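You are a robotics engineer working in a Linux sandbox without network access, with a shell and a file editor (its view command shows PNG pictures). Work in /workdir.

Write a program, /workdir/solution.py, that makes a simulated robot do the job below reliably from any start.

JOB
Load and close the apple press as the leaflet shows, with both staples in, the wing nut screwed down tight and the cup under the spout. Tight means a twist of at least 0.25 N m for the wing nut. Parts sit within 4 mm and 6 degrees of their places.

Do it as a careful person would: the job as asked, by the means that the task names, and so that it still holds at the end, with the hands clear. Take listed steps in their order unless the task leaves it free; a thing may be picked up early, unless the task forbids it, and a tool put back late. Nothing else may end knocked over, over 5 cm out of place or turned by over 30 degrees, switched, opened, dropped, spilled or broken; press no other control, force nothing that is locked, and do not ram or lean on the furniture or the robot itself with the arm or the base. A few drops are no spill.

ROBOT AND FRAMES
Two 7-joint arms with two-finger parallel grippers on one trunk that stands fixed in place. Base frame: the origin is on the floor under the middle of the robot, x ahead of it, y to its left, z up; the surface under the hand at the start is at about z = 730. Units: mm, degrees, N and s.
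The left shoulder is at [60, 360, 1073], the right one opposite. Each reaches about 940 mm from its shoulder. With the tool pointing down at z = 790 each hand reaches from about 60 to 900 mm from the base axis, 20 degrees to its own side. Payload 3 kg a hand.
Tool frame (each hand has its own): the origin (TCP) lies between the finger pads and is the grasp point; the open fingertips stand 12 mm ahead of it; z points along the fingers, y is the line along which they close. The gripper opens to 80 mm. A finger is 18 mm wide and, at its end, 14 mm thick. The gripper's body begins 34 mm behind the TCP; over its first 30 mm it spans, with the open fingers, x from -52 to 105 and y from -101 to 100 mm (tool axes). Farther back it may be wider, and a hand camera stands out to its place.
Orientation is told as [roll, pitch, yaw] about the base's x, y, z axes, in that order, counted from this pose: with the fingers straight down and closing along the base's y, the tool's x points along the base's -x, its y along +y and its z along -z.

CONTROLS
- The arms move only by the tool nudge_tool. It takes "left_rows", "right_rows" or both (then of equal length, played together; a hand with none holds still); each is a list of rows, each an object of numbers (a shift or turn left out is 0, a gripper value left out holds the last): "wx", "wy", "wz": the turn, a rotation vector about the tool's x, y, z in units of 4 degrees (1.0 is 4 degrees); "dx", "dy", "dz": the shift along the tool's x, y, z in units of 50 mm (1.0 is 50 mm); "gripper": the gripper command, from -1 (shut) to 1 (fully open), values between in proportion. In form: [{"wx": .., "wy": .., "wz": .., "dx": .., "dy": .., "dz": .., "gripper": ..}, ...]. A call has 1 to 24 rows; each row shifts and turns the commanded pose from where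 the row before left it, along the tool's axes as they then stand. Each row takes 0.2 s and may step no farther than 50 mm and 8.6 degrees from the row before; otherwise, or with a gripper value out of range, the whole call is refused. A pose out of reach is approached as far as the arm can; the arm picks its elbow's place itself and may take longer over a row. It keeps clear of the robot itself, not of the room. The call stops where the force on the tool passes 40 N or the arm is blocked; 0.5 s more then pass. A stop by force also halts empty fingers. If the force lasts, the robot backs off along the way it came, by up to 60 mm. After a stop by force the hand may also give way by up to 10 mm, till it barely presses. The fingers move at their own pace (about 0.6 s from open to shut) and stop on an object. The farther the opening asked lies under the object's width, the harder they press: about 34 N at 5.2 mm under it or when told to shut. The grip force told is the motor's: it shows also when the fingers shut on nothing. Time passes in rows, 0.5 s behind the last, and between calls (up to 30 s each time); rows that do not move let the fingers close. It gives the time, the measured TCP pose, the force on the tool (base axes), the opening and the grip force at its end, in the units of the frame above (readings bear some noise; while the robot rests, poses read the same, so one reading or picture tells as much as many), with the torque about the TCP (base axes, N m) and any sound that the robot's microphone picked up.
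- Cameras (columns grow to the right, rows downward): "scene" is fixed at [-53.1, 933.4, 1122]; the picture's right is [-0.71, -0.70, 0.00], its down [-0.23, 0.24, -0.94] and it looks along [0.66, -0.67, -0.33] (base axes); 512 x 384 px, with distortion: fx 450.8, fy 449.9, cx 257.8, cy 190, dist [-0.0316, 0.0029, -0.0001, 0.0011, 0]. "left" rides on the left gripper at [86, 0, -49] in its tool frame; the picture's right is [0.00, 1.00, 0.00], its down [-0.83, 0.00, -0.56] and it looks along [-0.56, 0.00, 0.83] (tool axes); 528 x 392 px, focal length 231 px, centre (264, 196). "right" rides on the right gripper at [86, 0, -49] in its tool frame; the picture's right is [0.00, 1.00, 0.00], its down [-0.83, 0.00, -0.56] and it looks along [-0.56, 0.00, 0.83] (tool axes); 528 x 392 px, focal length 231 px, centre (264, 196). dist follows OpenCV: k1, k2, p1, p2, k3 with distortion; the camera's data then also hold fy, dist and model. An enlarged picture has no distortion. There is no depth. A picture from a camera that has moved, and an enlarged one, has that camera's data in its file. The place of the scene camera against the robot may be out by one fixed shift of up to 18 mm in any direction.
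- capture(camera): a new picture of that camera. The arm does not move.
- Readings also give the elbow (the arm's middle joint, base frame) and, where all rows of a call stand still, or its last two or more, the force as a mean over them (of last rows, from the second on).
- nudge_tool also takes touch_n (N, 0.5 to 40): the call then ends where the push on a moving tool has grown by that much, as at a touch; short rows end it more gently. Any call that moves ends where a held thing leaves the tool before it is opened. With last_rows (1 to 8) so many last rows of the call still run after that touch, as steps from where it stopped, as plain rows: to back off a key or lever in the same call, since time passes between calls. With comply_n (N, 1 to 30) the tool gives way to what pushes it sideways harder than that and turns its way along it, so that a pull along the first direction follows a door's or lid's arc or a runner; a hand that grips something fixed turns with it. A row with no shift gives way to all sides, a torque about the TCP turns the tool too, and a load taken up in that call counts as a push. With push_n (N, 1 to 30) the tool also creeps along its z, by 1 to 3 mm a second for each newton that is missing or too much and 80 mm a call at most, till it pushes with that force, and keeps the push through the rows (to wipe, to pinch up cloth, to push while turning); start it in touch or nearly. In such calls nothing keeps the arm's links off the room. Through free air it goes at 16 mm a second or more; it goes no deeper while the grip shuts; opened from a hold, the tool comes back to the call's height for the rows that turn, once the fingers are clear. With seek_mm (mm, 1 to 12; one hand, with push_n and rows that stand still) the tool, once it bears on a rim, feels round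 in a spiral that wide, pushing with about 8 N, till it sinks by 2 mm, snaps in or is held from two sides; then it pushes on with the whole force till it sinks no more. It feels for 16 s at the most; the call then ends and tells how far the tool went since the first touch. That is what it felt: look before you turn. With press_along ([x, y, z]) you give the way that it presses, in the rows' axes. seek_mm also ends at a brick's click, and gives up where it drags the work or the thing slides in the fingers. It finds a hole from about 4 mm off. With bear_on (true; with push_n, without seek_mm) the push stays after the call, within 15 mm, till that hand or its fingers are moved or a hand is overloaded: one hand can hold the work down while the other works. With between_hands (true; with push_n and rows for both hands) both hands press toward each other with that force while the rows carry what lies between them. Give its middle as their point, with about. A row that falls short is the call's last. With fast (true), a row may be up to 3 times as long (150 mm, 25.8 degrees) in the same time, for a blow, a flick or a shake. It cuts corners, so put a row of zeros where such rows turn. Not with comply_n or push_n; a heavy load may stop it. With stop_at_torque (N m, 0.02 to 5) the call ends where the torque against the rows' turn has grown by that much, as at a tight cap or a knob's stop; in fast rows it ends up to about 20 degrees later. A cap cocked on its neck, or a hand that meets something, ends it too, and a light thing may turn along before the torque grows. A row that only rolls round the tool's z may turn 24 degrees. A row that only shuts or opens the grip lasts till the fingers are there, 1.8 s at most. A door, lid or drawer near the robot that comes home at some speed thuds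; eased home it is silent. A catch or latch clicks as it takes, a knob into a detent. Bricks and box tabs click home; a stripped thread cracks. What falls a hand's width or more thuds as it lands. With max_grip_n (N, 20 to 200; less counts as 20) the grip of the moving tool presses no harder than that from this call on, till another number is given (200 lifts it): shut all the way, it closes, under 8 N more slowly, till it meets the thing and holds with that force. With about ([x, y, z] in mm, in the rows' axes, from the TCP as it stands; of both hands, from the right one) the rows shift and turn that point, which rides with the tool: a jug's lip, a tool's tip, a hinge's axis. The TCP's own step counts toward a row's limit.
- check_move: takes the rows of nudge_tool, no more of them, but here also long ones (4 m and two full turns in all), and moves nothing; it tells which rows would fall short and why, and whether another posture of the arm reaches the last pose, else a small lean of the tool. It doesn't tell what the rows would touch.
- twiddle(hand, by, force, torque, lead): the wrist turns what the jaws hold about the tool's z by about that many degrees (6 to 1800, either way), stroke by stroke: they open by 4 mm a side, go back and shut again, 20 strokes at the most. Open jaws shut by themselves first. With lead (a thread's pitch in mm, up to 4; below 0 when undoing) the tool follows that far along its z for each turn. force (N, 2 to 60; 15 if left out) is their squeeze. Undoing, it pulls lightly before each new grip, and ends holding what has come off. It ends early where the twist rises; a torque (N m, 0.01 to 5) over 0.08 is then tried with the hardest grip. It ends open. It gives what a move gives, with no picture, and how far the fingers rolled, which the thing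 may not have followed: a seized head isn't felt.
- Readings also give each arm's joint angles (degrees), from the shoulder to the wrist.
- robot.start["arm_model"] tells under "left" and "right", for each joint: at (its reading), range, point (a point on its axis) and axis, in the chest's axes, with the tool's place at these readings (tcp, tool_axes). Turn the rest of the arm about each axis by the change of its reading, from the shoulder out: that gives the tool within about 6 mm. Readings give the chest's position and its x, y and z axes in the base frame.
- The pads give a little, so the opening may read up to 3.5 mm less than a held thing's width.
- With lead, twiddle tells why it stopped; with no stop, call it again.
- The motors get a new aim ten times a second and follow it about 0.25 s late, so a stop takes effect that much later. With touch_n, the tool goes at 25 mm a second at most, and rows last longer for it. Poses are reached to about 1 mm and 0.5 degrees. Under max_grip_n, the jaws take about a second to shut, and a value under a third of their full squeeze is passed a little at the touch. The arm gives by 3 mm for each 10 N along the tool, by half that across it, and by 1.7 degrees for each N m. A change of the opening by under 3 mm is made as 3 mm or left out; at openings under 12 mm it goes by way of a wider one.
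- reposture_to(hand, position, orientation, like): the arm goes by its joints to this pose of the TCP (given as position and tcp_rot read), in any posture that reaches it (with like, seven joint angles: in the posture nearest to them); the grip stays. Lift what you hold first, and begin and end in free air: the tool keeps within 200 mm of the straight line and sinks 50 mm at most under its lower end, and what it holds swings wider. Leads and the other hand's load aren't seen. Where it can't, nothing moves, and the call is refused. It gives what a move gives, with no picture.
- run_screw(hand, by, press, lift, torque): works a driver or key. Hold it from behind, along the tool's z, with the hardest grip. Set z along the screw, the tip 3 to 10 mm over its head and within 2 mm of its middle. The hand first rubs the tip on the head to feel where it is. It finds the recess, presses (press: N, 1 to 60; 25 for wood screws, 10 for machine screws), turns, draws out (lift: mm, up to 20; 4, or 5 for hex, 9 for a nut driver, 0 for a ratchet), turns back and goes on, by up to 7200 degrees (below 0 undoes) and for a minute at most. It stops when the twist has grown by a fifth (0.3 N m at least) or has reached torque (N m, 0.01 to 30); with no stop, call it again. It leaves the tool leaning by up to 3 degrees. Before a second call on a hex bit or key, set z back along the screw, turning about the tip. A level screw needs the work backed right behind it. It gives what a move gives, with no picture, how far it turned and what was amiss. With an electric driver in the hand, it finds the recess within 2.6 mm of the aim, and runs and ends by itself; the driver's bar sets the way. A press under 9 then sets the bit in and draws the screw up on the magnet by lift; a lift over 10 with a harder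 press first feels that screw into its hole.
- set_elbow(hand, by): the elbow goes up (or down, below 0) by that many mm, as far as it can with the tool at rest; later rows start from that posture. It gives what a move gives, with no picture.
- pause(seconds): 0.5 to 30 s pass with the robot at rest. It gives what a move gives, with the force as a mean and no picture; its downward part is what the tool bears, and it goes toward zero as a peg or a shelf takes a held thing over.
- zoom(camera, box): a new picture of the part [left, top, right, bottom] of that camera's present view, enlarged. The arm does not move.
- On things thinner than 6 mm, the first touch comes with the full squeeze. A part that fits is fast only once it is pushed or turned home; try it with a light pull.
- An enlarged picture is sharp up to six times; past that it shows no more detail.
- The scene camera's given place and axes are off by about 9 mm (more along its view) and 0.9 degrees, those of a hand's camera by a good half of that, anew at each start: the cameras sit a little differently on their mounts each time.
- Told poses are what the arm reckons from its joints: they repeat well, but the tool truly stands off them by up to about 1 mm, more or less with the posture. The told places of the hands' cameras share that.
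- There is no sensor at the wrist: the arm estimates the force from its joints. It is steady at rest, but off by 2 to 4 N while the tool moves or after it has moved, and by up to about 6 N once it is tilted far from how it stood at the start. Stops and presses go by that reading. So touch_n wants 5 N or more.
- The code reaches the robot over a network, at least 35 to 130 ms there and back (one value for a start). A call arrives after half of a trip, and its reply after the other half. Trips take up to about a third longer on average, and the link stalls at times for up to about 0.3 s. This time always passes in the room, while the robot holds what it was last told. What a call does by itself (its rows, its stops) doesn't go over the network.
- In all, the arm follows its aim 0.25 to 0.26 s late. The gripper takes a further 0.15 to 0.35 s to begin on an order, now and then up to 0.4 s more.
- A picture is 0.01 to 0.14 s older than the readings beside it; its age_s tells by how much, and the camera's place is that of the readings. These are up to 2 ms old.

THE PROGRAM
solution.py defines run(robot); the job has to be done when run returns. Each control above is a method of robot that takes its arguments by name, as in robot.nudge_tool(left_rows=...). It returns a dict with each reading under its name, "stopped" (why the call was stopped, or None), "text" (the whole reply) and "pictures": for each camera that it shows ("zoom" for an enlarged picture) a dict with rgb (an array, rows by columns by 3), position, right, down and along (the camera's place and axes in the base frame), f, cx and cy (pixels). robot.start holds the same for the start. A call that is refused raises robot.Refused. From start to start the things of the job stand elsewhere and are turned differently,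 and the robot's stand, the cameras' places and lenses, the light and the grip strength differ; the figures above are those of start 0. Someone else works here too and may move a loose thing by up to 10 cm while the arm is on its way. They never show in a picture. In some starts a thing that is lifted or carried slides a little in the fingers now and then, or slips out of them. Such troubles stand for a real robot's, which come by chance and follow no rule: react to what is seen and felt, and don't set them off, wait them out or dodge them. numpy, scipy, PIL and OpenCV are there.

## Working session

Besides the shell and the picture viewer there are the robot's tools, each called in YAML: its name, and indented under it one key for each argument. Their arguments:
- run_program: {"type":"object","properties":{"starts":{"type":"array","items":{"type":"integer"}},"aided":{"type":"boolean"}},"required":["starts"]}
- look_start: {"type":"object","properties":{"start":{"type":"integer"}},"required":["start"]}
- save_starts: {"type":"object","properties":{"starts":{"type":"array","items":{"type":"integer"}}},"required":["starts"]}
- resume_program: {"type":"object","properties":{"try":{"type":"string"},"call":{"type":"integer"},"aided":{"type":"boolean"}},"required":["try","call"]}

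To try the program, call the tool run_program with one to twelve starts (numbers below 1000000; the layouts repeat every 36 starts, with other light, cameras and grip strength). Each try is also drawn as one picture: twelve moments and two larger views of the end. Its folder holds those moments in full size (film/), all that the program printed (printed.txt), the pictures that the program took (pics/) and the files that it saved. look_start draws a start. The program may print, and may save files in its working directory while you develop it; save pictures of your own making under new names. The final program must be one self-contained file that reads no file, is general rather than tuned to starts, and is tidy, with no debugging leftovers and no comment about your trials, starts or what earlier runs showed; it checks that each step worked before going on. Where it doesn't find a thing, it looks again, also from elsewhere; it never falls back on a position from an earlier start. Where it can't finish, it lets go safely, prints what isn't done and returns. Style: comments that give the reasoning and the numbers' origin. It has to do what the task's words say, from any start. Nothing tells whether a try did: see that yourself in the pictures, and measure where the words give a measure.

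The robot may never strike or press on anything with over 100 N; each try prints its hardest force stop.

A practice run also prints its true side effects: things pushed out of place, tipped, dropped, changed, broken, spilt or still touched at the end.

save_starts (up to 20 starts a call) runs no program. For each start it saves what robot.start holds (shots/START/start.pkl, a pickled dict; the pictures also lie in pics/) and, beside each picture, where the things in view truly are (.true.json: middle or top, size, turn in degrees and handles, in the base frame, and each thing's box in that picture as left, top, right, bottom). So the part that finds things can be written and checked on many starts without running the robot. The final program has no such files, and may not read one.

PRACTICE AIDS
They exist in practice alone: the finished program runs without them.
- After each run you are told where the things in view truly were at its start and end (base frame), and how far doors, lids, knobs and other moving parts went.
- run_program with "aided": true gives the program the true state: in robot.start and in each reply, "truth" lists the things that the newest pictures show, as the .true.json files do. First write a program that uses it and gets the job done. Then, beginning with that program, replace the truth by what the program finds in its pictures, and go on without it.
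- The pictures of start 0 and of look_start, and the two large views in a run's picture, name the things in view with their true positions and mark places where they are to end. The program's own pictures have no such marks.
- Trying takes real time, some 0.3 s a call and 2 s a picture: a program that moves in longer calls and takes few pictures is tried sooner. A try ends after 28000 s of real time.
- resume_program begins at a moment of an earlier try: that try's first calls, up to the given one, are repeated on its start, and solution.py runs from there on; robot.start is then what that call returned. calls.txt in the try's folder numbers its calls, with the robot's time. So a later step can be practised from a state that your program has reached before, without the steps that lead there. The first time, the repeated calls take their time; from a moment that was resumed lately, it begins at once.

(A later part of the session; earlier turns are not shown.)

```bash
cd /workdir; wc -l dev/src/*.py; ls runs | tail -20
```

```text
   204 dev/src/10_geometry.py
   344 dev/src/20_parts.py
   540 dev/src/30_planning.py
   152 dev/src/40_hands.py
   443 dev/src/50_vision.py
   611 dev/src/60_job.py
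  2294 total
037_start192
037_start194
037_start195
037_start196
037_start197
037_start198
037_start199
037_start200
038_start183
038_start187
038_start189
038_start191
038_start192
038_start194
038_start196
038_start199
038_start201
038_start203
038_start205
038_start206
```

```bash
cd /workdir; cat dev/src/60_job.py
```

```text
# ---------------------------------------------------------------- the job

# Where the hands survey the table from, 360 mm above it: x, y, heading and lean.
STATIONS = {"right": [(680, -300, 0, 0), (640, -60, 25, 0), (450, -380, -70, 20), (450, -60, 60, 20), (560, -200, 160, 20)],
            "left": [(680, 250, 0, 0), (640, 600, 25, 0), (430, 620, 70, 20), (450, 200, -60, 20), (560, 400, -160, 20)]}
OTHER_STATIONS = {"right": [(720, -160, -30, 0), (600, -460, -100, 10), (400, -220, 0, 15), (560, -20, 110, 15)],
                  "left": [(720, 440, 30, 0), (580, 720, 100, 10), (400, 420, 0, 15), (580, 120, -110, 15)]}
# The parts that are easiest to tell come first; what is known is left out of the later searches.
SEARCH_ORDER = (STAND, PLATE, NUT, BOARD, LEAFLET, HOLDER, BASKET, BAG, BLOCK, CUP, STAPLE)
MOVED = 100.0  # the most that a thing is moved by, from the task
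NEARBY = 2.1 * MOVED  # one that falls may roll about as far again
SEEN, HELD, GONE = 0.45, 0.4, 0.3  # an outline's support: a thing in its place has over 0.5, bare table under 0.2
IN_HAND = [(0.8, 0.5, 0.6, 0.6, 1, 0.6), (5, 0.5, 5, 2, 6, 3)]  # spreads in the tool's axes: as gripped, and slid
ASKEW = (3, 3, 4, 4, 4, 3)  # the spread of a part that may have caught on an edge
ASKEW_FALL = 15.0  # a part that has turned in the fingers touches the table this much sooner
OFF_SHIFT, OFF_TURN = 2.6, 4.5  # the task's 4 mm and 6 degrees, less the cameras' error
STRAYED = 1.35  # a part that others rest on is only put on anew if it is off by so many times that
TIGHT = 0.8  # N m: the task's 0.25, with room for a reading that is off by 0.2
MOST_ATTEMPTS = 18  # for one part: transfers, stages on the way, and recoveries


def screw_gap(stand, points):
    """How near to the screw those of the points are that lie lower than its top."""
    local = apply(inv(stand.pose), points)
    return norm(local[local[:, 2] < SCREW_TOP + 8, :2], axis=1).min(initial=np.inf)


class Job:
    def __init__(self, link):
        self.hands = {name: Hand(link, name) for name in HANDS}
        self.planner = Planner({name: hand.arm for name, hand in self.hands.items()})
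        self.steps = leaflet_steps()
        self.things, self.table = [], None
        self.setbacks = Counter()  # for each choice of hand and grip

    # ------------------------------------------------------------ what is where

    def all_of(self, kind):
        return [thing for thing in self.things if thing.kind is kind]

    @property
    def stand(self):
        return self.all_of(STAND)[0]

    def press(self):
        return self.all_of(STAND) + [thing for thing in self.things if thing.place]

    def loose(self, *kinds):
        return [thing for thing in besides(self.things, *self.press()) if not kinds or thing.kind in kinds]

    def missing(self):
        return [kind for kind in SEARCH_ORDER if len(self.all_of(kind)) < kind.count]

    def undone(self):
        """The open places of each step that is not done, in the leaflet's order."""
        steps = [besides(step, *(thing.place for thing in self.things)) for step in self.steps]
        return [places for places in steps if places]

    def step_of(self, part):
        """The number of the step that has put a part in its place; below 0 if it is loose."""
        return max((k for k, step in enumerate(self.steps) if part.place in step), default=-1)

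    def relief(self, hand):
        return Relief(besides(self.things, hand.thing))

    def off_screw(self, thing):
        return norm(thing.middle()[:2] - self.stand.pose[:2, 3])

    def misfit(self, thing, place):
        """How far a part is off its place, as a share of what is allowed."""
        errors, middle = [], thing.kind.shape.middle
        for pose in place.poses():
            own = inv(self.stand.pose @ pose) @ thing.pose
            turn = norm(rotvec(own[:3, :3])) if place.period else tilt_of(own)
            errors.append(max(norm(apply(own, middle) - middle) / OFF_SHIFT, turn / OFF_TURN))
        return min(errors)

    def adopt(self):
        """Counts the parts that sit in their places, up to the first open step. The nut has to be tight as well."""
        for places in self.undone():
            for place in places:
                for part in self.loose(place.kind):
                    if part.kind is not NUT and self.misfit(part, place) < 1:
                        part.place = place
            if besides(places, *(thing.place for thing in self.things)):
                return

    # ------------------------------------------------------------ getting about

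    def travel(self, hand, path, joints=None, strain=None):
        """Brings the hand to the path's start, in a posture from which it can follow the rest."""
        arm, load, relief = hand.arm, hand.load(), self.relief(hand)
        if joints is None:
            (joints,), (strain,) = arm.solve(path[:1], relief)
        cost, way, _ = arm.best_way(hand.joints, hand.pose, path, relief, load)
        # A change of posture swings the hand about, so with a load it is the last resort.
        if cost < (IMPOSSIBLE if hand.thing else min(strain + 1.6, IMPOSSIBLE)) and hand.reaches(way):
            return self.follow(hand, way)
        gate = arm.gate(path[0])
        cost, way, joints = arm.best_way(joints, path[0], [gate], relief, load)
        if cost >= IMPOSSIBLE:
            raise Trouble(f"the {hand.name} hand finds no way")
        self.rise(hand)
        hand.reposture(gate, joints)
        self.follow(hand, way[::-1] + path[:1])

    def follow(self, hand, way):
        """The stand may have been moved since it was last seen, so the hand nears the screw by feel."""
        points = np.vstack([HOUSING_POINTS, hand.load()])
        gaps = [min([screw_gap(stand, apply(pose, points)) for stand in self.all_of(STAND)] + [MOVED + 16])
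                for pose in (hand.pose, *way)]
        for wary, legs in itertools.groupby(zip(np.diff(gaps) < 0, way), key=lambda leg: leg[0]):
            # 12 N are clear of a turning arm's error in force, and well short of what shifts or tips the stand.
            options = dict(step=20.0, touch_n=12.0) if wary else dict(step=30.0, turn=7.0) if hand.thing else {}
            try:
                hand.move(*(pose for _, pose in legs), **options)
            except Trouble as trouble:
                trouble.thing = trouble.thing or (self.stand if wary else None)
                raise

    def rise(self, hand):
        hand.move(*hand.arm.best_way(hand.joints, hand.pose, [hand.arm.gate(hand.pose)], self.relief(hand), hand.load())[1])

    def park(self, hand):
        """Beside its own shoulder the hand is out of the other arm's way."""
        side = np.sign(hand.arm.shoulder[1])
        pose = frame((270, 620 * side, TABLE + 430), tool_axes(-30 * side, 0))
        if apart(hand.pose, pose)[0] > 20:
            self.travel(hand, [pose])

    def call_up(self, name):
        for hand in self.hands.values():
            if hand.name != name:
                self.park(hand)
        return self.hands[name]

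    # ------------------------------------------------------------ looking

    def tour(self, name, tools):
        """The views of one hand from those of the frames that it gets to."""
        hand, views = self.call_up(name), []
        hand.jaws(80)
        for tool in tools:
            try:
                self.travel(hand, [tool])
            except Trouble as trouble:
                print(f"One view is left out: {trouble}.")
            else:
                views.append(hand.look())
        return views

    def survey(self):
        """Looks over the whole table, and again from elsewhere if something is missing."""
        views = []
        for stations in (STATIONS, OTHER_STATIONS):
            for name, spots in stations.items():
                views += self.tour(name, [frame((x, y, TABLE + 360), tool_axes(*angles)) for x, y, *angles in spots])
            if self.table is None:
                self.first_sight(views)
            else:
                self.recognise(views, WORKSPACE)
            if not self.missing():
                return

    def first_sight(self, views):
        """The fingers show how each camera sits, the bare table its colour cast. All parts stand upright so far."""
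        for hand in self.hands.values():
            own = [view for view in views if view.camera is hand.camera]
            calibrate(own, hand.camera)
            hand.camera.tint = table_tint(own)
        self.table = table_outline(views)
        for kinds in (SEARCH_ORDER[:4], SEARCH_ORDER[:-1]):
            self.find(views, [kind for kind in self.missing() if kind in kinds], WORKSPACE, fallen=False)
            # Each thing is seen from several sides, which also trims the cameras' places.
            bodies = [Body([thing], thing.slack(5)) for thing in self.things]
            refine(views, bodies + [mount(hand.camera) for hand in self.hands.values()], self.things, (4, 3, 2, 1.5))
        self.find(views, self.missing(), WORKSPACE, fallen=False)

    def find(self, views, kinds, window, fallen):
        for kind in kinds:
            seats = [self.stand.pose @ pose for places in self.undone()[:1] for place in places
                     for pose in place.poses() if place.kind is kind and self.all_of(STAND)]
            seats += [holder.pose @ frame((0, side * HOLDER_SEAT, HOLDER_TOP - PRONG))
                      for holder in self.all_of(HOLDER) for side in (1, -1) if kind is STAPLE]
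            found = Finder(views, kind, self.things, self.table, window).find(seats, fallen and bool(kind.upright.choices))
            self.things += found[:kind.count - len(self.all_of(kind))]

    def recognise(self, views, window):
        """Checks the things that the views show, and looks for those that are missing."""
        if self.all_of(STAND):
            self.find_press(views, window)
        for thing in self.loose():
            within = ((window[0] < thing.middle()[:2]) & (thing.middle()[:2] < window[1])).all()
            if within and self.support_of(views, thing, least=80) < SEEN:
                self.things.remove(thing)
        for part, pose in self.strays(views).items():
            # It has to be put on anew, and so has all that came after it.
            later = [thing for thing in self.things if self.step_of(thing) > self.step_of(part) >= 0]
            for thing in [part, *later]:
                thing.place = None
            part.pose = pose
        self.find(views, self.missing(), window, fallen=True)
        if self.all_of(STAND):
            self.adopt()

    def strays(self, views):
        """The poses of those parts of the last two steps that seem to have been pushed out of their places.

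        Once the plate is on, it holds the stack down and hides it.
        """
        last, found = max(map(self.step_of, self.things), default=0), {}
        for part in self.press()[1:] if not any(plate.place for plate in self.all_of(PLATE)) else []:
            kept = part.pose
            if self.step_of(part) >= last - 1 and (self.support_of(views, part, least=80) < GONE
                                                   or self.misfit(part, part.place) > STRAYED):
                found[part] = part.pose
            part.pose = kept
        return found

    def look_around(self, trouble):
        """Looks from several sides at the thing that a trouble was about, or at where it was last."""
        thing, others = trouble.thing, besides(self.things, trouble.thing)
        lost = isinstance(trouble, Lost) and thing in self.loose()
        if lost:
            # The hand keeps clear of where it would have come down.
            thing.pose = shifted(thing.pose, z=-max(Relief(others).clearance([thing.pose], thing.kind.points, 0)[0], 0))
        try:
            views = self.tour(*self.planner.viewpoints(thing.middle(), Relief(self.things)))
        finally:
            self.things = others if lost else self.things
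        if views:
            self.recognise(views, thing.middle()[:2] + [[-NEARBY], [NEARBY]])

    def support_of(self, views, thing, least=25):
        """Measures a thing anew and tells its outline's support; 1 if too little of it is in sight to doubt it."""
        share = locate(views, [thing], self.things, [thing.slack(3)], least=least)
        if share is None:
            return 1.0
        if thing.pose[2, 3] > TABLE + BASE_TOP / 2:
            askew = Thing(thing.kind, thing.pose)
            better = locate(views, [askew], besides(self.things, thing), [ASKEW], least=least) or 0.0
            if better > share + 0.1 and askew.rest.tilt(askew.pose) > LEVEL:
                thing.pose, share = askew.pose, better
        return share

    def measure_press(self, views):
        share = locate(views, self.press(), self.things, [level(0.8, 0.25), level(2.5, 1)], self.stand.pose, least=60)
        if share is not None and share < GONE:
            raise Lost(self.stand)

    def find_press(self, views, window):
        try:
            self.measure_press(views)
        except Lost:
            guesses = Finder(views, STAND, self.loose(), self.table, window).guesses(STAND.upright, [0], 4)
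            locate(views, self.press(), self.things, [level(8, 5)], starts=[self.stand.pose, *guesses])

    def measure_held(self, hand):
        """Takes a picture, measures how the part lies in the fingers and gives the view."""
        view, thing = hand.look(), hand.thing
        if hand.grip.exact:
            # Along the line of sight a fit can wander, so it takes a much better one to show a slide.
            starts = [thing.pose, view.tool @ inv(hand.grip.tool)]
            if (locate([view], [thing], self.things, IN_HAND, view.tool, starts, margin=0.18) or 1) < HELD:
                raise Trouble(f"the {thing.kind.name} does not lie in the fingers as it was gripped")
            hand.held = inv(view.tool) @ thing.pose
        return view

    # ------------------------------------------------------------ taking and giving

    def reach_for(self, hand, plan):
        """Brings the fingers to where the plan has them, checking on the way that all is still as it was."""
        thing, grip = plan.thing, plan.grip
        self.travel(hand, plan.path, plan.joints, plan.strain)
        if not hand.reaches(plan.path[1:]):
            raise Trouble(f"the {hand.name} arm cannot follow the way for the {thing.kind.name}")
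        hand.jaws(plan.opening)
        views, planned = [hand.look()], thing.middle()
        if self.support_of(views, thing) < SEEN:
            raise Lost(thing)
        for other in besides(self.loose(), thing):
            if norm(other.middle() - planned) < 260 and self.support_of(views, other, least=80) < GONE:
                raise Lost(other)
        self.measure_press(views)
        hand.move(shifted(thing.pose @ grip.tool, z=HOVER - 10))
        hand.come_to(thing, grip)
        # One more look, since the thing may have been moved during the way down.
< truncated lines 290-307 >
...any() else (LIFT,))]

    def check_side(self, hand, block, grip):
        """A block is 24 mm wide and 22 high. Which side is up is hard to see, but the jaws tell."""
        hand.jaws(0)
        if abs(hand.width - (24 + BLOCK_HEIGHT - grip.width)) < 0.8:
            (rest,) = besides(BLOCK.rests, block.rest)
            block.pose = block.pose @ inv(block.rest.centred) @ rest.centred
            raise Trouble("the block lies on its other side")

    def hand_over(self, giver, meeting):
        """Brings the held part to the meeting and gives the other hand, which then holds it."""
        thing, taker, grip = giver.thing, self.hands[meeting.hand], meeting.grip
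        self.travel(giver, [giver.tool_for(pose) for pose in (meeting.outside(), meeting.above(), meeting.at())])
        self.measure_held(giver)
        if hands_clash(inv(giver.held), giver.width, grip.tool, grip.width, 2.0):
            raise Trouble(f"the {thing.kind.name} has slid too far for the other hand to take it")
        self.travel(taker, [backed(meeting.at() @ grip.tool, back) for back in (WAIT, WAIT / 2, 0)])
        taker.jaws(grip.width + OPENINGS[1] + 4)
        try:
            giver.move(giver.tool_for(meeting.at()), step=30.0)
            self.measure_held(giver)
            for back in (WAIT / 2, 45):
                taker.move(backed(thing.pose @ grip.tool, back), step=25.0)
                giver.check_hold()
                scene = self.things + [Thing(GRIPPER, giver.pose), *fingers_at(giver.pose, giver.width)]
                locate([taker.look()], [thing], scene, [(1.5,) * 6])
            taker.come_to(thing, grip)
            taker.grasp(thing, grip)
            giver.let_go(OPENINGS[1])
        finally:
            # The empty hand backs away first, and then out of the other's way.
            empty = giver if taker.thing else taker
            empty.jaws(empty.width + RELEASE * (empty is taker))
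            empty.move(backed(empty.pose, 30), step=8.0)
            empty.move(backed(empty.pose, WAIT - 60))
            self.park(empty)
        self.measure_held(taker)
        return taker

    def give(self, hand, goal):
        """Carries the held part to the goal and lowers it there; it is still held afterwards."""
        self.travel(hand, [hand.tool_for(pose) for pose in (goal.outside(), goal.above(), goal.at())])
        if goal.place:
            self.measure_press([self.measure_held(hand)])
        # What catches on an edge is lifted and tried again a little to the side.
        for aside in ((0, 0), (0, 0), (1.5, 0), (0, 1.5), (-1.5, 0), (0, -1.5)):
            hand.move(hand.tool_for(goal.above()), step=15.0)
            view = self.measure_held(hand)
            if goal.place:
                self.measure_press([view])
            if goal.place and hand.thing.kind is CUP:
                # From so low down the rounded edges of the base mislead by up to 3 mm; the ring does not.
                goal.stand = Thing(RING, self.stand.pose)
                locate([view], [goal.stand], besides(self.things, self.stand), [level(2, 0)])
            if goal.place and hand.thing.kind is STAPLE:
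                down = self.pin(hand, goal, view, aside)
            else:
                hand.settle(hand.tool_for(goal.at(*aside, goal.rise)))
                down = hand.lower(goal.at(*aside), goal.fall if goal.place else ASKEW_FALL)
            if down:
                return
            hand.move(at_height(hand.pose, hand.tool_for(goal.above())[2, 3]), step=12.0)
        raise Trouble(f"the {hand.thing.kind.name} does not go down where it should", goal.place and self.stand)

    def pin(self, hand, goal, view, aside):
        """Puts a staple into the lugs and tells whether it went down.

        The halves may stand too far apart for both prongs at once. So the staple tilts, one
        prong goes in a little and draws its half up, and the other one follows as it rights itself.
        """
        halves, level_pose = self.all_of(BASKET), goal.at()
        refine([view], [Body([half], level(1.5, 1.5)) for half in halves], self.things)
        holes = np.vstack([apply(half.pose, [(x, HOLE_Y, LUG_TOP) for x in (HOLE_X, -HOLE_X)]) for half in halves])
        holes = apply(inv(level_pose), holes + self.stand.pose[:3, :2] @ aside)
        lead, other = sorted(holes[np.argsort(norm(holes, axis=1))[:2]], key=lambda hole: -abs(hole[1]))
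        side = np.sign(lead[1])
        line = (lead - other) / norm(lead - other)
        axes = rot([0, 0, -np.degrees(np.arcsin(side * line[0]))])

        def staple(tip, height, tilt):
            """The staple's frame with the leading tip at a height over a point."""
            return level_pose @ frame(tip + [0, 0, height], axes @ rot([-side * tilt, 0, 0])) @ frame((0, -side * HOLE_Y, 0))

        hand.move(hand.tool_for(staple(lead, 6, 15)), step=10.0, turn=4.0)
        hand.settle(hand.tool_for(staple(lead, 3, 15)))
        drawn = other + 2 * HOLE_Y * line
        for pose in (staple(lead, -4, 15), staple(drawn, -4, 15), staple(drawn, -5, 0), staple(drawn, -16, 0)):
            if hand.feel(hand.tool_for(pose), step=1.0):
                return False
        # With both prongs in, the staple takes the halves along to the middle.
        hand.feel(hand.tool_for(goal.at(z=PRONG - 18)), step=1.0)
        return hand.lower(hand.pose @ hand.held @ frame((0, 0, 18 - PRONG)))

    def release(self, hand, pose, ease=0.0):
        """Lets go of the part, which then stands at about this pose, and gives two views of it."""
        thing = hand.thing
        if ease:
            hand.move(shifted(hand.pose, z=ease))
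        hand.let_go(RELEASE + 2)
        thing.pose = pose
        hand.move(shifted(hand.pose, z=HOVER / 2), step=10.0)
        views = [hand.look()]
        hand.move(shifted(hand.pose, z=HOVER / 2))
        return views + [hand.look()]

    def free_spot(self, hand):
        return self.planner.free_spot(hand.name, hand.grip, hand.thing, self.relief(hand), self.table)

    def transfer(self, plan):
        hand, thing, goal = self.call_up(plan.hand), plan.thing, plan.goal
        self.reach_for(hand, plan)
        if isinstance(goal, Drag):
            hand.draw(goal.at() @ plan.grip.tool)
            thing.pose, thing.detours = goal.at(), thing.detours + 1
            raise Lost(thing, "has been drawn aside")
        self.take(hand, thing, plan.grip)
        if isinstance(goal, Meeting):
            hand = self.hand_over(hand, goal)
            goal = goal.onward or self.free_spot(hand)
        self.give(hand, goal)
        if thing.kind is NUT and goal.place:
            thing.pose = upright(*hand.pose[:2, 3], hand.pose[2, 3] - hand.grip.tool[2, 3], yaw_of(hand.pose @ hand.held))
            hand.thing = None
            return self.screw_down(hand, thing, goal.place)
        # The finger inside a basket half rests on the bag and would drag it along as it opens.
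        views = self.release(hand, goal.at(), 2.0 * (thing.kind is BASKET and bool(goal.place)))
        if goal.place:
            self.measure_press(views)
        if self.support_of(views, thing) < GONE:
            raise Lost(thing)
        self.adopt()
        thing.detours += not thing.place
        if goal.place and not thing.place:
            raise Trouble(f"the {thing.kind.name} seems to be off its place", thing)
        for part in self.strays(views) if goal.place else ():
            raise Trouble(f"a {part.kind.name} seems to have been pushed out of its place", part)

    # ------------------------------------------------------------ the wing nut

    def screw_down(self, hand, nut, place):
        """Turns the nut, which is on the screw and in the jaws, down in half turns till it is tight."""
        for _ in range(20):  # 12 mm at a pitch of 2 mm are 12 half turns
            before = hand.pose
            tight = self.stroke(hand)
            sunk = before[2, 3] - hand.pose[2, 3]
            nut.pose = upright(*nut.pose[:3, 3] - [0, 0, sunk], yaw_of(nut.pose) + yaw_of(hand.pose @ inv(before)))
            hand.jaws(56)
            hand.move(shifted(hand.pose, z=34))
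            if tight and nut.pose[2, 3] - (self.stand.pose @ place.pose)[2, 3] > 5:
                raise Trouble("the wing nut jams above the plate", nut)
            if tight:
                nut.place = place
                return
            hand.roll(-180, 22.5)
            self.grip_nut(hand, nut)
        raise Trouble("the wing nut does not get tight", nut)

    def grip_nut(self, hand, nut):
        """The pads may slip on the hub, so the wings are looked at anew.

        The fingers come down 35 degrees ahead, close behind the wings, which they push once it gets hard.
        """
        foot = nut.pose[:3, 3]
        locate([hand.look()], [nut], self.things, [level(1, 3), level(1, 20)])
        nut.pose = upright(*foot, yaw_of(nut.pose))
        heading = yaw_of(hand.pose @ frame(axes=DOWN))
        tool = frame(foot + [0, 0, 21], tool_axes(heading + wrap(yaw_of(nut.pose) - 35 - heading, 180), 0))
        hand.move(shifted(tool, z=30))
        if hand.feel(tool):
            raise Trouble("the fingers touched the wing nut on their way down", nut)
        hand.settle(tool)
        hand.jaws(0)

    def stroke(self, hand):
        """Turns as far as the wrist goes, pushing lightly; tells whether the nut got tight."""
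        for _ in range(8):
            room = hand.arm.roll_room(hand.joints)
            if room > 8 and hand.roll(min(room, 240), 10, push_n=5, stop_at_torque=0.5):
                # The torque reads true only at rest, so the last of the way goes in small steps.
                for _ in range(4):
                    hand.roll(4, 2)
                    if hand.reading("wrist_torque")[2] > TIGHT:
                        hand.roll(-2, 2)
                        return True
        return False

    def resume_nut(self, nut, place):
        """Goes back to a nut that is on the screw already."""
        takes = self.planner.takes([nut.pose], [choice for choice in NUT.upright.choices if choice[1].exact], Relief(self.things))[0]
        if not takes:
            raise Trouble("no hand gets at the wing nut", nut)
        name, grip = min(takes, key=lambda choice: takes[choice][1])
        hand = self.call_up(name)
        hand.jaws(56)
        self.travel(hand, [shifted(nut.pose @ grip.tool, z=34)])
        self.grip_nut(hand, nut)
        self.screw_down(hand, nut, place)

    # ------------------------------------------------------------ all steps

    def advance(self, places):
        """One transfer towards filling one of the places."""
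        parts = self.loose(places[0].kind)
        if parts[0].kind is NUT and self.off_screw(parts[0]) < 4:
            return self.resume_nut(parts[0], places[0])
        # Parts that lie on the tray (103 mm in radius) but not in their places are in the way. The top one comes off first.
        astray = [part for part in self.loose() if self.off_screw(part) < 115 and part.middle()[2] > TABLE + TRAY_FLOOR]
        if astray[1:] or besides(astray, *parts):
            parts = [max(astray, key=lambda part: part.middle()[2])]
            plans = self.planner.aside(self.things, parts[0], self.table)
        else:
            parts = astray or parts
            goals = [Goal(pose, place, self.stand) for place in places for pose in place.poses()]
            plans = self.planner.choose(self.things, parts, goals, self.table)
        if not plans:
            raise Trouble(f"no grip brings the {parts[0].kind.name} to where it has to go", parts[0])
        plan = min(plans, key=lambda plan: plan.cost + self.setbacks[plan.hand, plan.grip])
        try:
            self.transfer(plan)
        except Trouble:
            self.setbacks[plan.hand, plan.grip] += 1
            raise

    def set_down(self, hand):
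        """Puts down, by feel, what the hand still holds after a trouble."""
        thing = hand.thing
        for pose in self.way_up(hand):
            hand.feel(pose, step=10.0, touch=15.0)
        goal = self.free_spot(self.call_up(hand.name))
        self.travel(hand, [hand.tool_for(goal.at(z=2 * LIFT)), hand.tool_for(goal.at())])
        hand.lower(goal.at(), ASKEW_FALL)
        self.release(hand, goal.at())
        return Trouble(f"the {thing.kind.name} was put down", thing)

    def clear_hands(self):
        """Opens the hands a little and takes them up."""
        for hand in self.hands.values():
            if hand.pose[2, 3] < TABLE + SCREW_TOP + 80:
                hand.let_go(RELEASE)
                hand.feel(shifted(hand.pose, z=HOVER), step=10.0, touch=15.0)
                self.rise(hand)

    def recover(self, troubles):
        """Frees the hands and looks at what the troubles were about."""
        troubles += [self.set_down(hand) for hand in self.hands.values() if hand.thing]
        self.clear_hands()
        while troubles:
            trouble = troubles.pop()
            if trouble.thing in self.things:
                self.look_around(trouble)
        if self.missing():
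            self.survey()

    def work(self):
        for hand in self.hands.values():
            hand.move(at_height(hand.pose, TABLE + 370))
        self.survey()
        self.load()

    def load(self):
        troubles, attempts = [], Counter()
        while self.undone():
            places = self.undone()[0]
            kind = places[0].kind
            attempts[tuple(places)] += 1
            if attempts[tuple(places)] > MOST_ATTEMPTS:
                raise Trouble(f"the {kind.name} does not get into its place")
            if not troubles and not (self.all_of(STAND) and self.loose(kind)):
                raise Trouble(f"the {(kind if self.all_of(STAND) else STAND).name} is not to be seen")
            try:
                if troubles:
                    self.recover(troubles)
                else:
                    self.advance(places)
            except Trouble as trouble:
                print(f"Looking again: {trouble}.")
                troubles.append(trouble)

    def leave(self):
        for hand in self.hands.values():
            with suppress(Trouble):
                if hand.thing:
                    self.set_down(hand)
            if hand.thing:  # there is no way to a free spot, so it goes onto whatever is below
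                hand.feel(at_height(hand.pose, TABLE))
                hand.let_go(RELEASE)
        self.clear_hands()
        for hand in self.hands.values():
            self.park(hand)


def carry_out(job):
    for action in (job.work, job.leave):
        try:
            action()
        except Trouble as trouble:
            print(f"Giving up: {trouble}.")
    undone = ", ".join(place.kind.name for places in job.undone() for place in places)
    print(f"Not done, since these are not in place: {undone}." if undone else
          "The press is loaded and closed, the wing nut is tight and the cup is under the spout.")


def run(robot):
    carry_out(Job(Link(robot)))
```

```bash
cd /workdir; sed -n 286,310p dev/src/60_job.py; cat dev/src/40_hands.py
```

```text
        self.measure_press(views)
        hand.move(shifted(thing.pose @ grip.tool, z=HOVER - 10))
        hand.come_to(thing, grip)
        # One more look, since the thing may have been moved during the way down.
        if (locate([hand.look()], [Thing(thing.kind, thing.pose)], besides(self.things, thing), [thing.slack(2)]) or 1) < GONE:
            raise Lost(thing)

    def take(self, hand, thing, grip):
        if thing.kind is BLOCK and grip.exact:
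            self.check_side(hand, thing, grip)
        hand.grasp(thing, grip)
        hand.move(*self.way_up(hand), step=12.0)
        self.measure_held(hand)

    def way_up(self, hand):
        """Frames that lift the held part. One that is under the tray or its spout is drawn out first."""
        points, stand = apply(hand.thing.pose, hand.thing.kind.points), Relief([self.stand])
        low, outwards = points[points[:, 2] < TABLE + SPOUT_FOOT], (points.mean(0) - self.stand.pose[:3, 3]) * [1, 1, 0]
        out = np.zeros(3)
        while (stand.under(low + out, 6) > TABLE + SPOUT_FOOT).any():
            out += 4 * outwards / norm(outwards)
        return [shifted(hand.pose, *out + [0, 0, z]) for z in ((2, LIFT) if out.any() else (LIFT,))]

    def check_side(self, hand, block, grip):
        """A block is 24 mm wide and 22 high. Which side is up is hard to see, but the jaws tell."""


# ---------------------------------------------------------------- moving the hands

class Link:
    """The robot, with the latest of each reading."""

    def __init__(self, robot):
        self.robot, self.readings = robot, dict(robot.start)

    def call(self, tool, **arguments):
        try:
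            reply = getattr(self.robot, tool)(**arguments)
        except self.robot.Refused as refusal:
            raise Trouble(f"{tool} was refused: {refusal}") from None
        self.readings.update(reply)
        return reply


def rows_along(start, way, step, turn):
    """Rows from start through the frames of the way, at most step mm and turn degrees each."""
    rows = []
    for goal in way:
        distance, angle = apart(start, goal)
        count = int(np.ceil(max(distance / step, angle / turn, 1e-6)))
        poses = [between(start, goal, k / count) for k in range(count + 1)]
        for before, after in zip(poses, poses[1:]):
            change = inv(before) @ after
            values = map(float, [*change[:3, 3] / 50, *rotvec(change[:3, :3]) / 4])
            rows.append(dict(zip(("dx", "dy", "dz", "wx", "wy", "wz"), values)))
        start = goal
    return rows


class Hand:
    TOUCH = 7.0  # clear of the 2 to 4 N by which the force of a moving arm is off

    def __init__(self, link, name):
        self.link, self.name = link, name
        self.arm, self.camera = Arm(link.readings, name), Camera()
        self.thing, self.grip, self.held = None, None, None  # what it holds, how, and that thing's frame in the tool's

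    def reading(self, key):
        return np.array(self.link.readings[f"{self.name}_{key}"], float)

    @property
    def pose(self):
        axes = Rotation.from_euler("xyz", self.reading("tcp_rot"), degrees=True).as_matrix() @ DOWN
        return frame(self.reading("position"), axes)

    @property
    def joints(self):
        return self.reading("joint angles")

    @property
    def width(self):
        return float(self.reading("grip_width"))

    def load(self):
        return load_of(self.thing.kind, self.held, self.width) if self.thing else finger_points(80)

    def tool_for(self, pose):
        """The tool's frame that puts the held thing at this pose."""
        return pose @ inv(self.held)

    def look(self):
        picture = self.link.call("capture", camera=self.name)["pictures"][self.name]
        self.check_hold()
        return View(picture, self.camera, self.pose, self.width)

    def play(self, rows, **options):
        """Plays any number of rows and tells why they stopped, if they did."""
        for first in range(0, len(rows), 24):
            stopped = self.link.call("nudge_tool", **{f"{self.name}_rows": rows[first:first + 24]}, **options)["stopped"]
            self.check_hold("left the tool" in (stopped or ""))
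            if stopped:
                return stopped
        return None

    def check_hold(self, slipped=False):
        if self.thing:
            self.thing.pose = self.pose @ self.held
            if slipped or self.width < 2:
                thing, self.thing = self.thing, None
                raise Lost(thing, "slipped out of the fingers")

    def move(self, *way, step=40.0, turn=8.0, **options):
        stopped = self.play(rows_along(self.pose, way, step, turn), **options)
        distance, angle = apart(self.pose, way[-1])
        if stopped or distance > 8 or angle > 3:
            raise Trouble(f"the {self.name} hand ended {distance:.0f} mm short ({stopped or 'out of reach'})")

    def feel(self, goal, step=5.0, touch=TOUCH):
        """Moves gently towards the goal and tells whether something was touched on the way."""
        return bool(self.play(rows_along(self.pose, [goal], step, 2.0), touch_n=touch))

    def settle(self, goal):
        """The joints stick by up to 1 mm; a few more steps take that out."""
        for _ in range(3):
            distance, angle = apart(self.pose, goal)
            if distance < 0.45 and angle < 0.35:
                return
            self.move(goal, step=10.0, turn=3.0)

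    def reaches(self, way):
        reply = self.link.call("check_move", **{f"{self.name}_rows": rows_along(self.pose, way, 1000.0, 90.0)})
        return "every row is in reach" in reply["text"]

    def reposture(self, goal, joints):
        angles = Rotation.from_matrix(goal[:3, :3] @ DOWN).as_euler("xyz", degrees=True)
        self.link.call("reposture_to", hand=self.name, position=goal[:3, 3].tolist(),
                       orientation=angles.tolist(), like=joints.tolist())
        self.check_hold()

    def jaws(self, opening):
        self.play([{"gripper": float(np.clip(opening / 40 - 1, -1, 1))}])

    def roll(self, angle, step, **options):
        count = int(np.ceil(abs(angle) / step))
        return self.play([{"wz": float(angle / count / 4)}] * count, **options)

    def come_to(self, thing, grip):
        """Feels the last of the way to a grip. Beside a flat part the fingertips may just touch the table."""
        tool = thing.pose @ grip.tool
        if not self.feel(tool):
            self.settle(tool)
        elif apart(self.pose, tool)[0] > 2.5:
            raise Trouble(f"the {self.name} hand touched something on its way to the {thing.kind.name}", thing)

    def grasp(self, thing, grip):
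        self.jaws(0)
        slack = 4 if grip.exact else 9
        if not grip.width - slack < self.width < grip.span + slack:
            raise Trouble(f"the jaws shut to {self.width:.0f} mm on the {thing.kind.name}, not to {grip.width:.0f}", thing)
        self.thing, self.grip, self.held = thing, grip, inv(self.pose) @ thing.pose

    def draw(self, goal):
        """Slides what lies under the shut fingers along; the pads have more friction than the table."""
        rows = [{}] * 5 + rows_along(self.pose, [at_height(goal, self.pose[2, 3])], 5.0, 2.0)
        self.play(rows, push_n=8, press_along=(-self.pose[2, :3]).tolist())
        self.move(shifted(self.pose, z=HOVER), step=15.0)

    def lower(self, pose, fall=0.0):
        """Lowers the held part by feel to about this pose and tells whether it got down there."""
        tool = self.tool_for(pose)
        if not (self.pose[2, 3] > tool[2, 3] + fall + 7 and self.feel(shifted(tool, z=fall + 6), step=4.0)):
            self.feel(shifted(tool, z=-10), step=1.2)
        return self.pose[2, 3] - tool[2, 3] < fall + 2.8

    def let_go(self, by):
        self.thing = None
        self.jaws(self.width + by)
```

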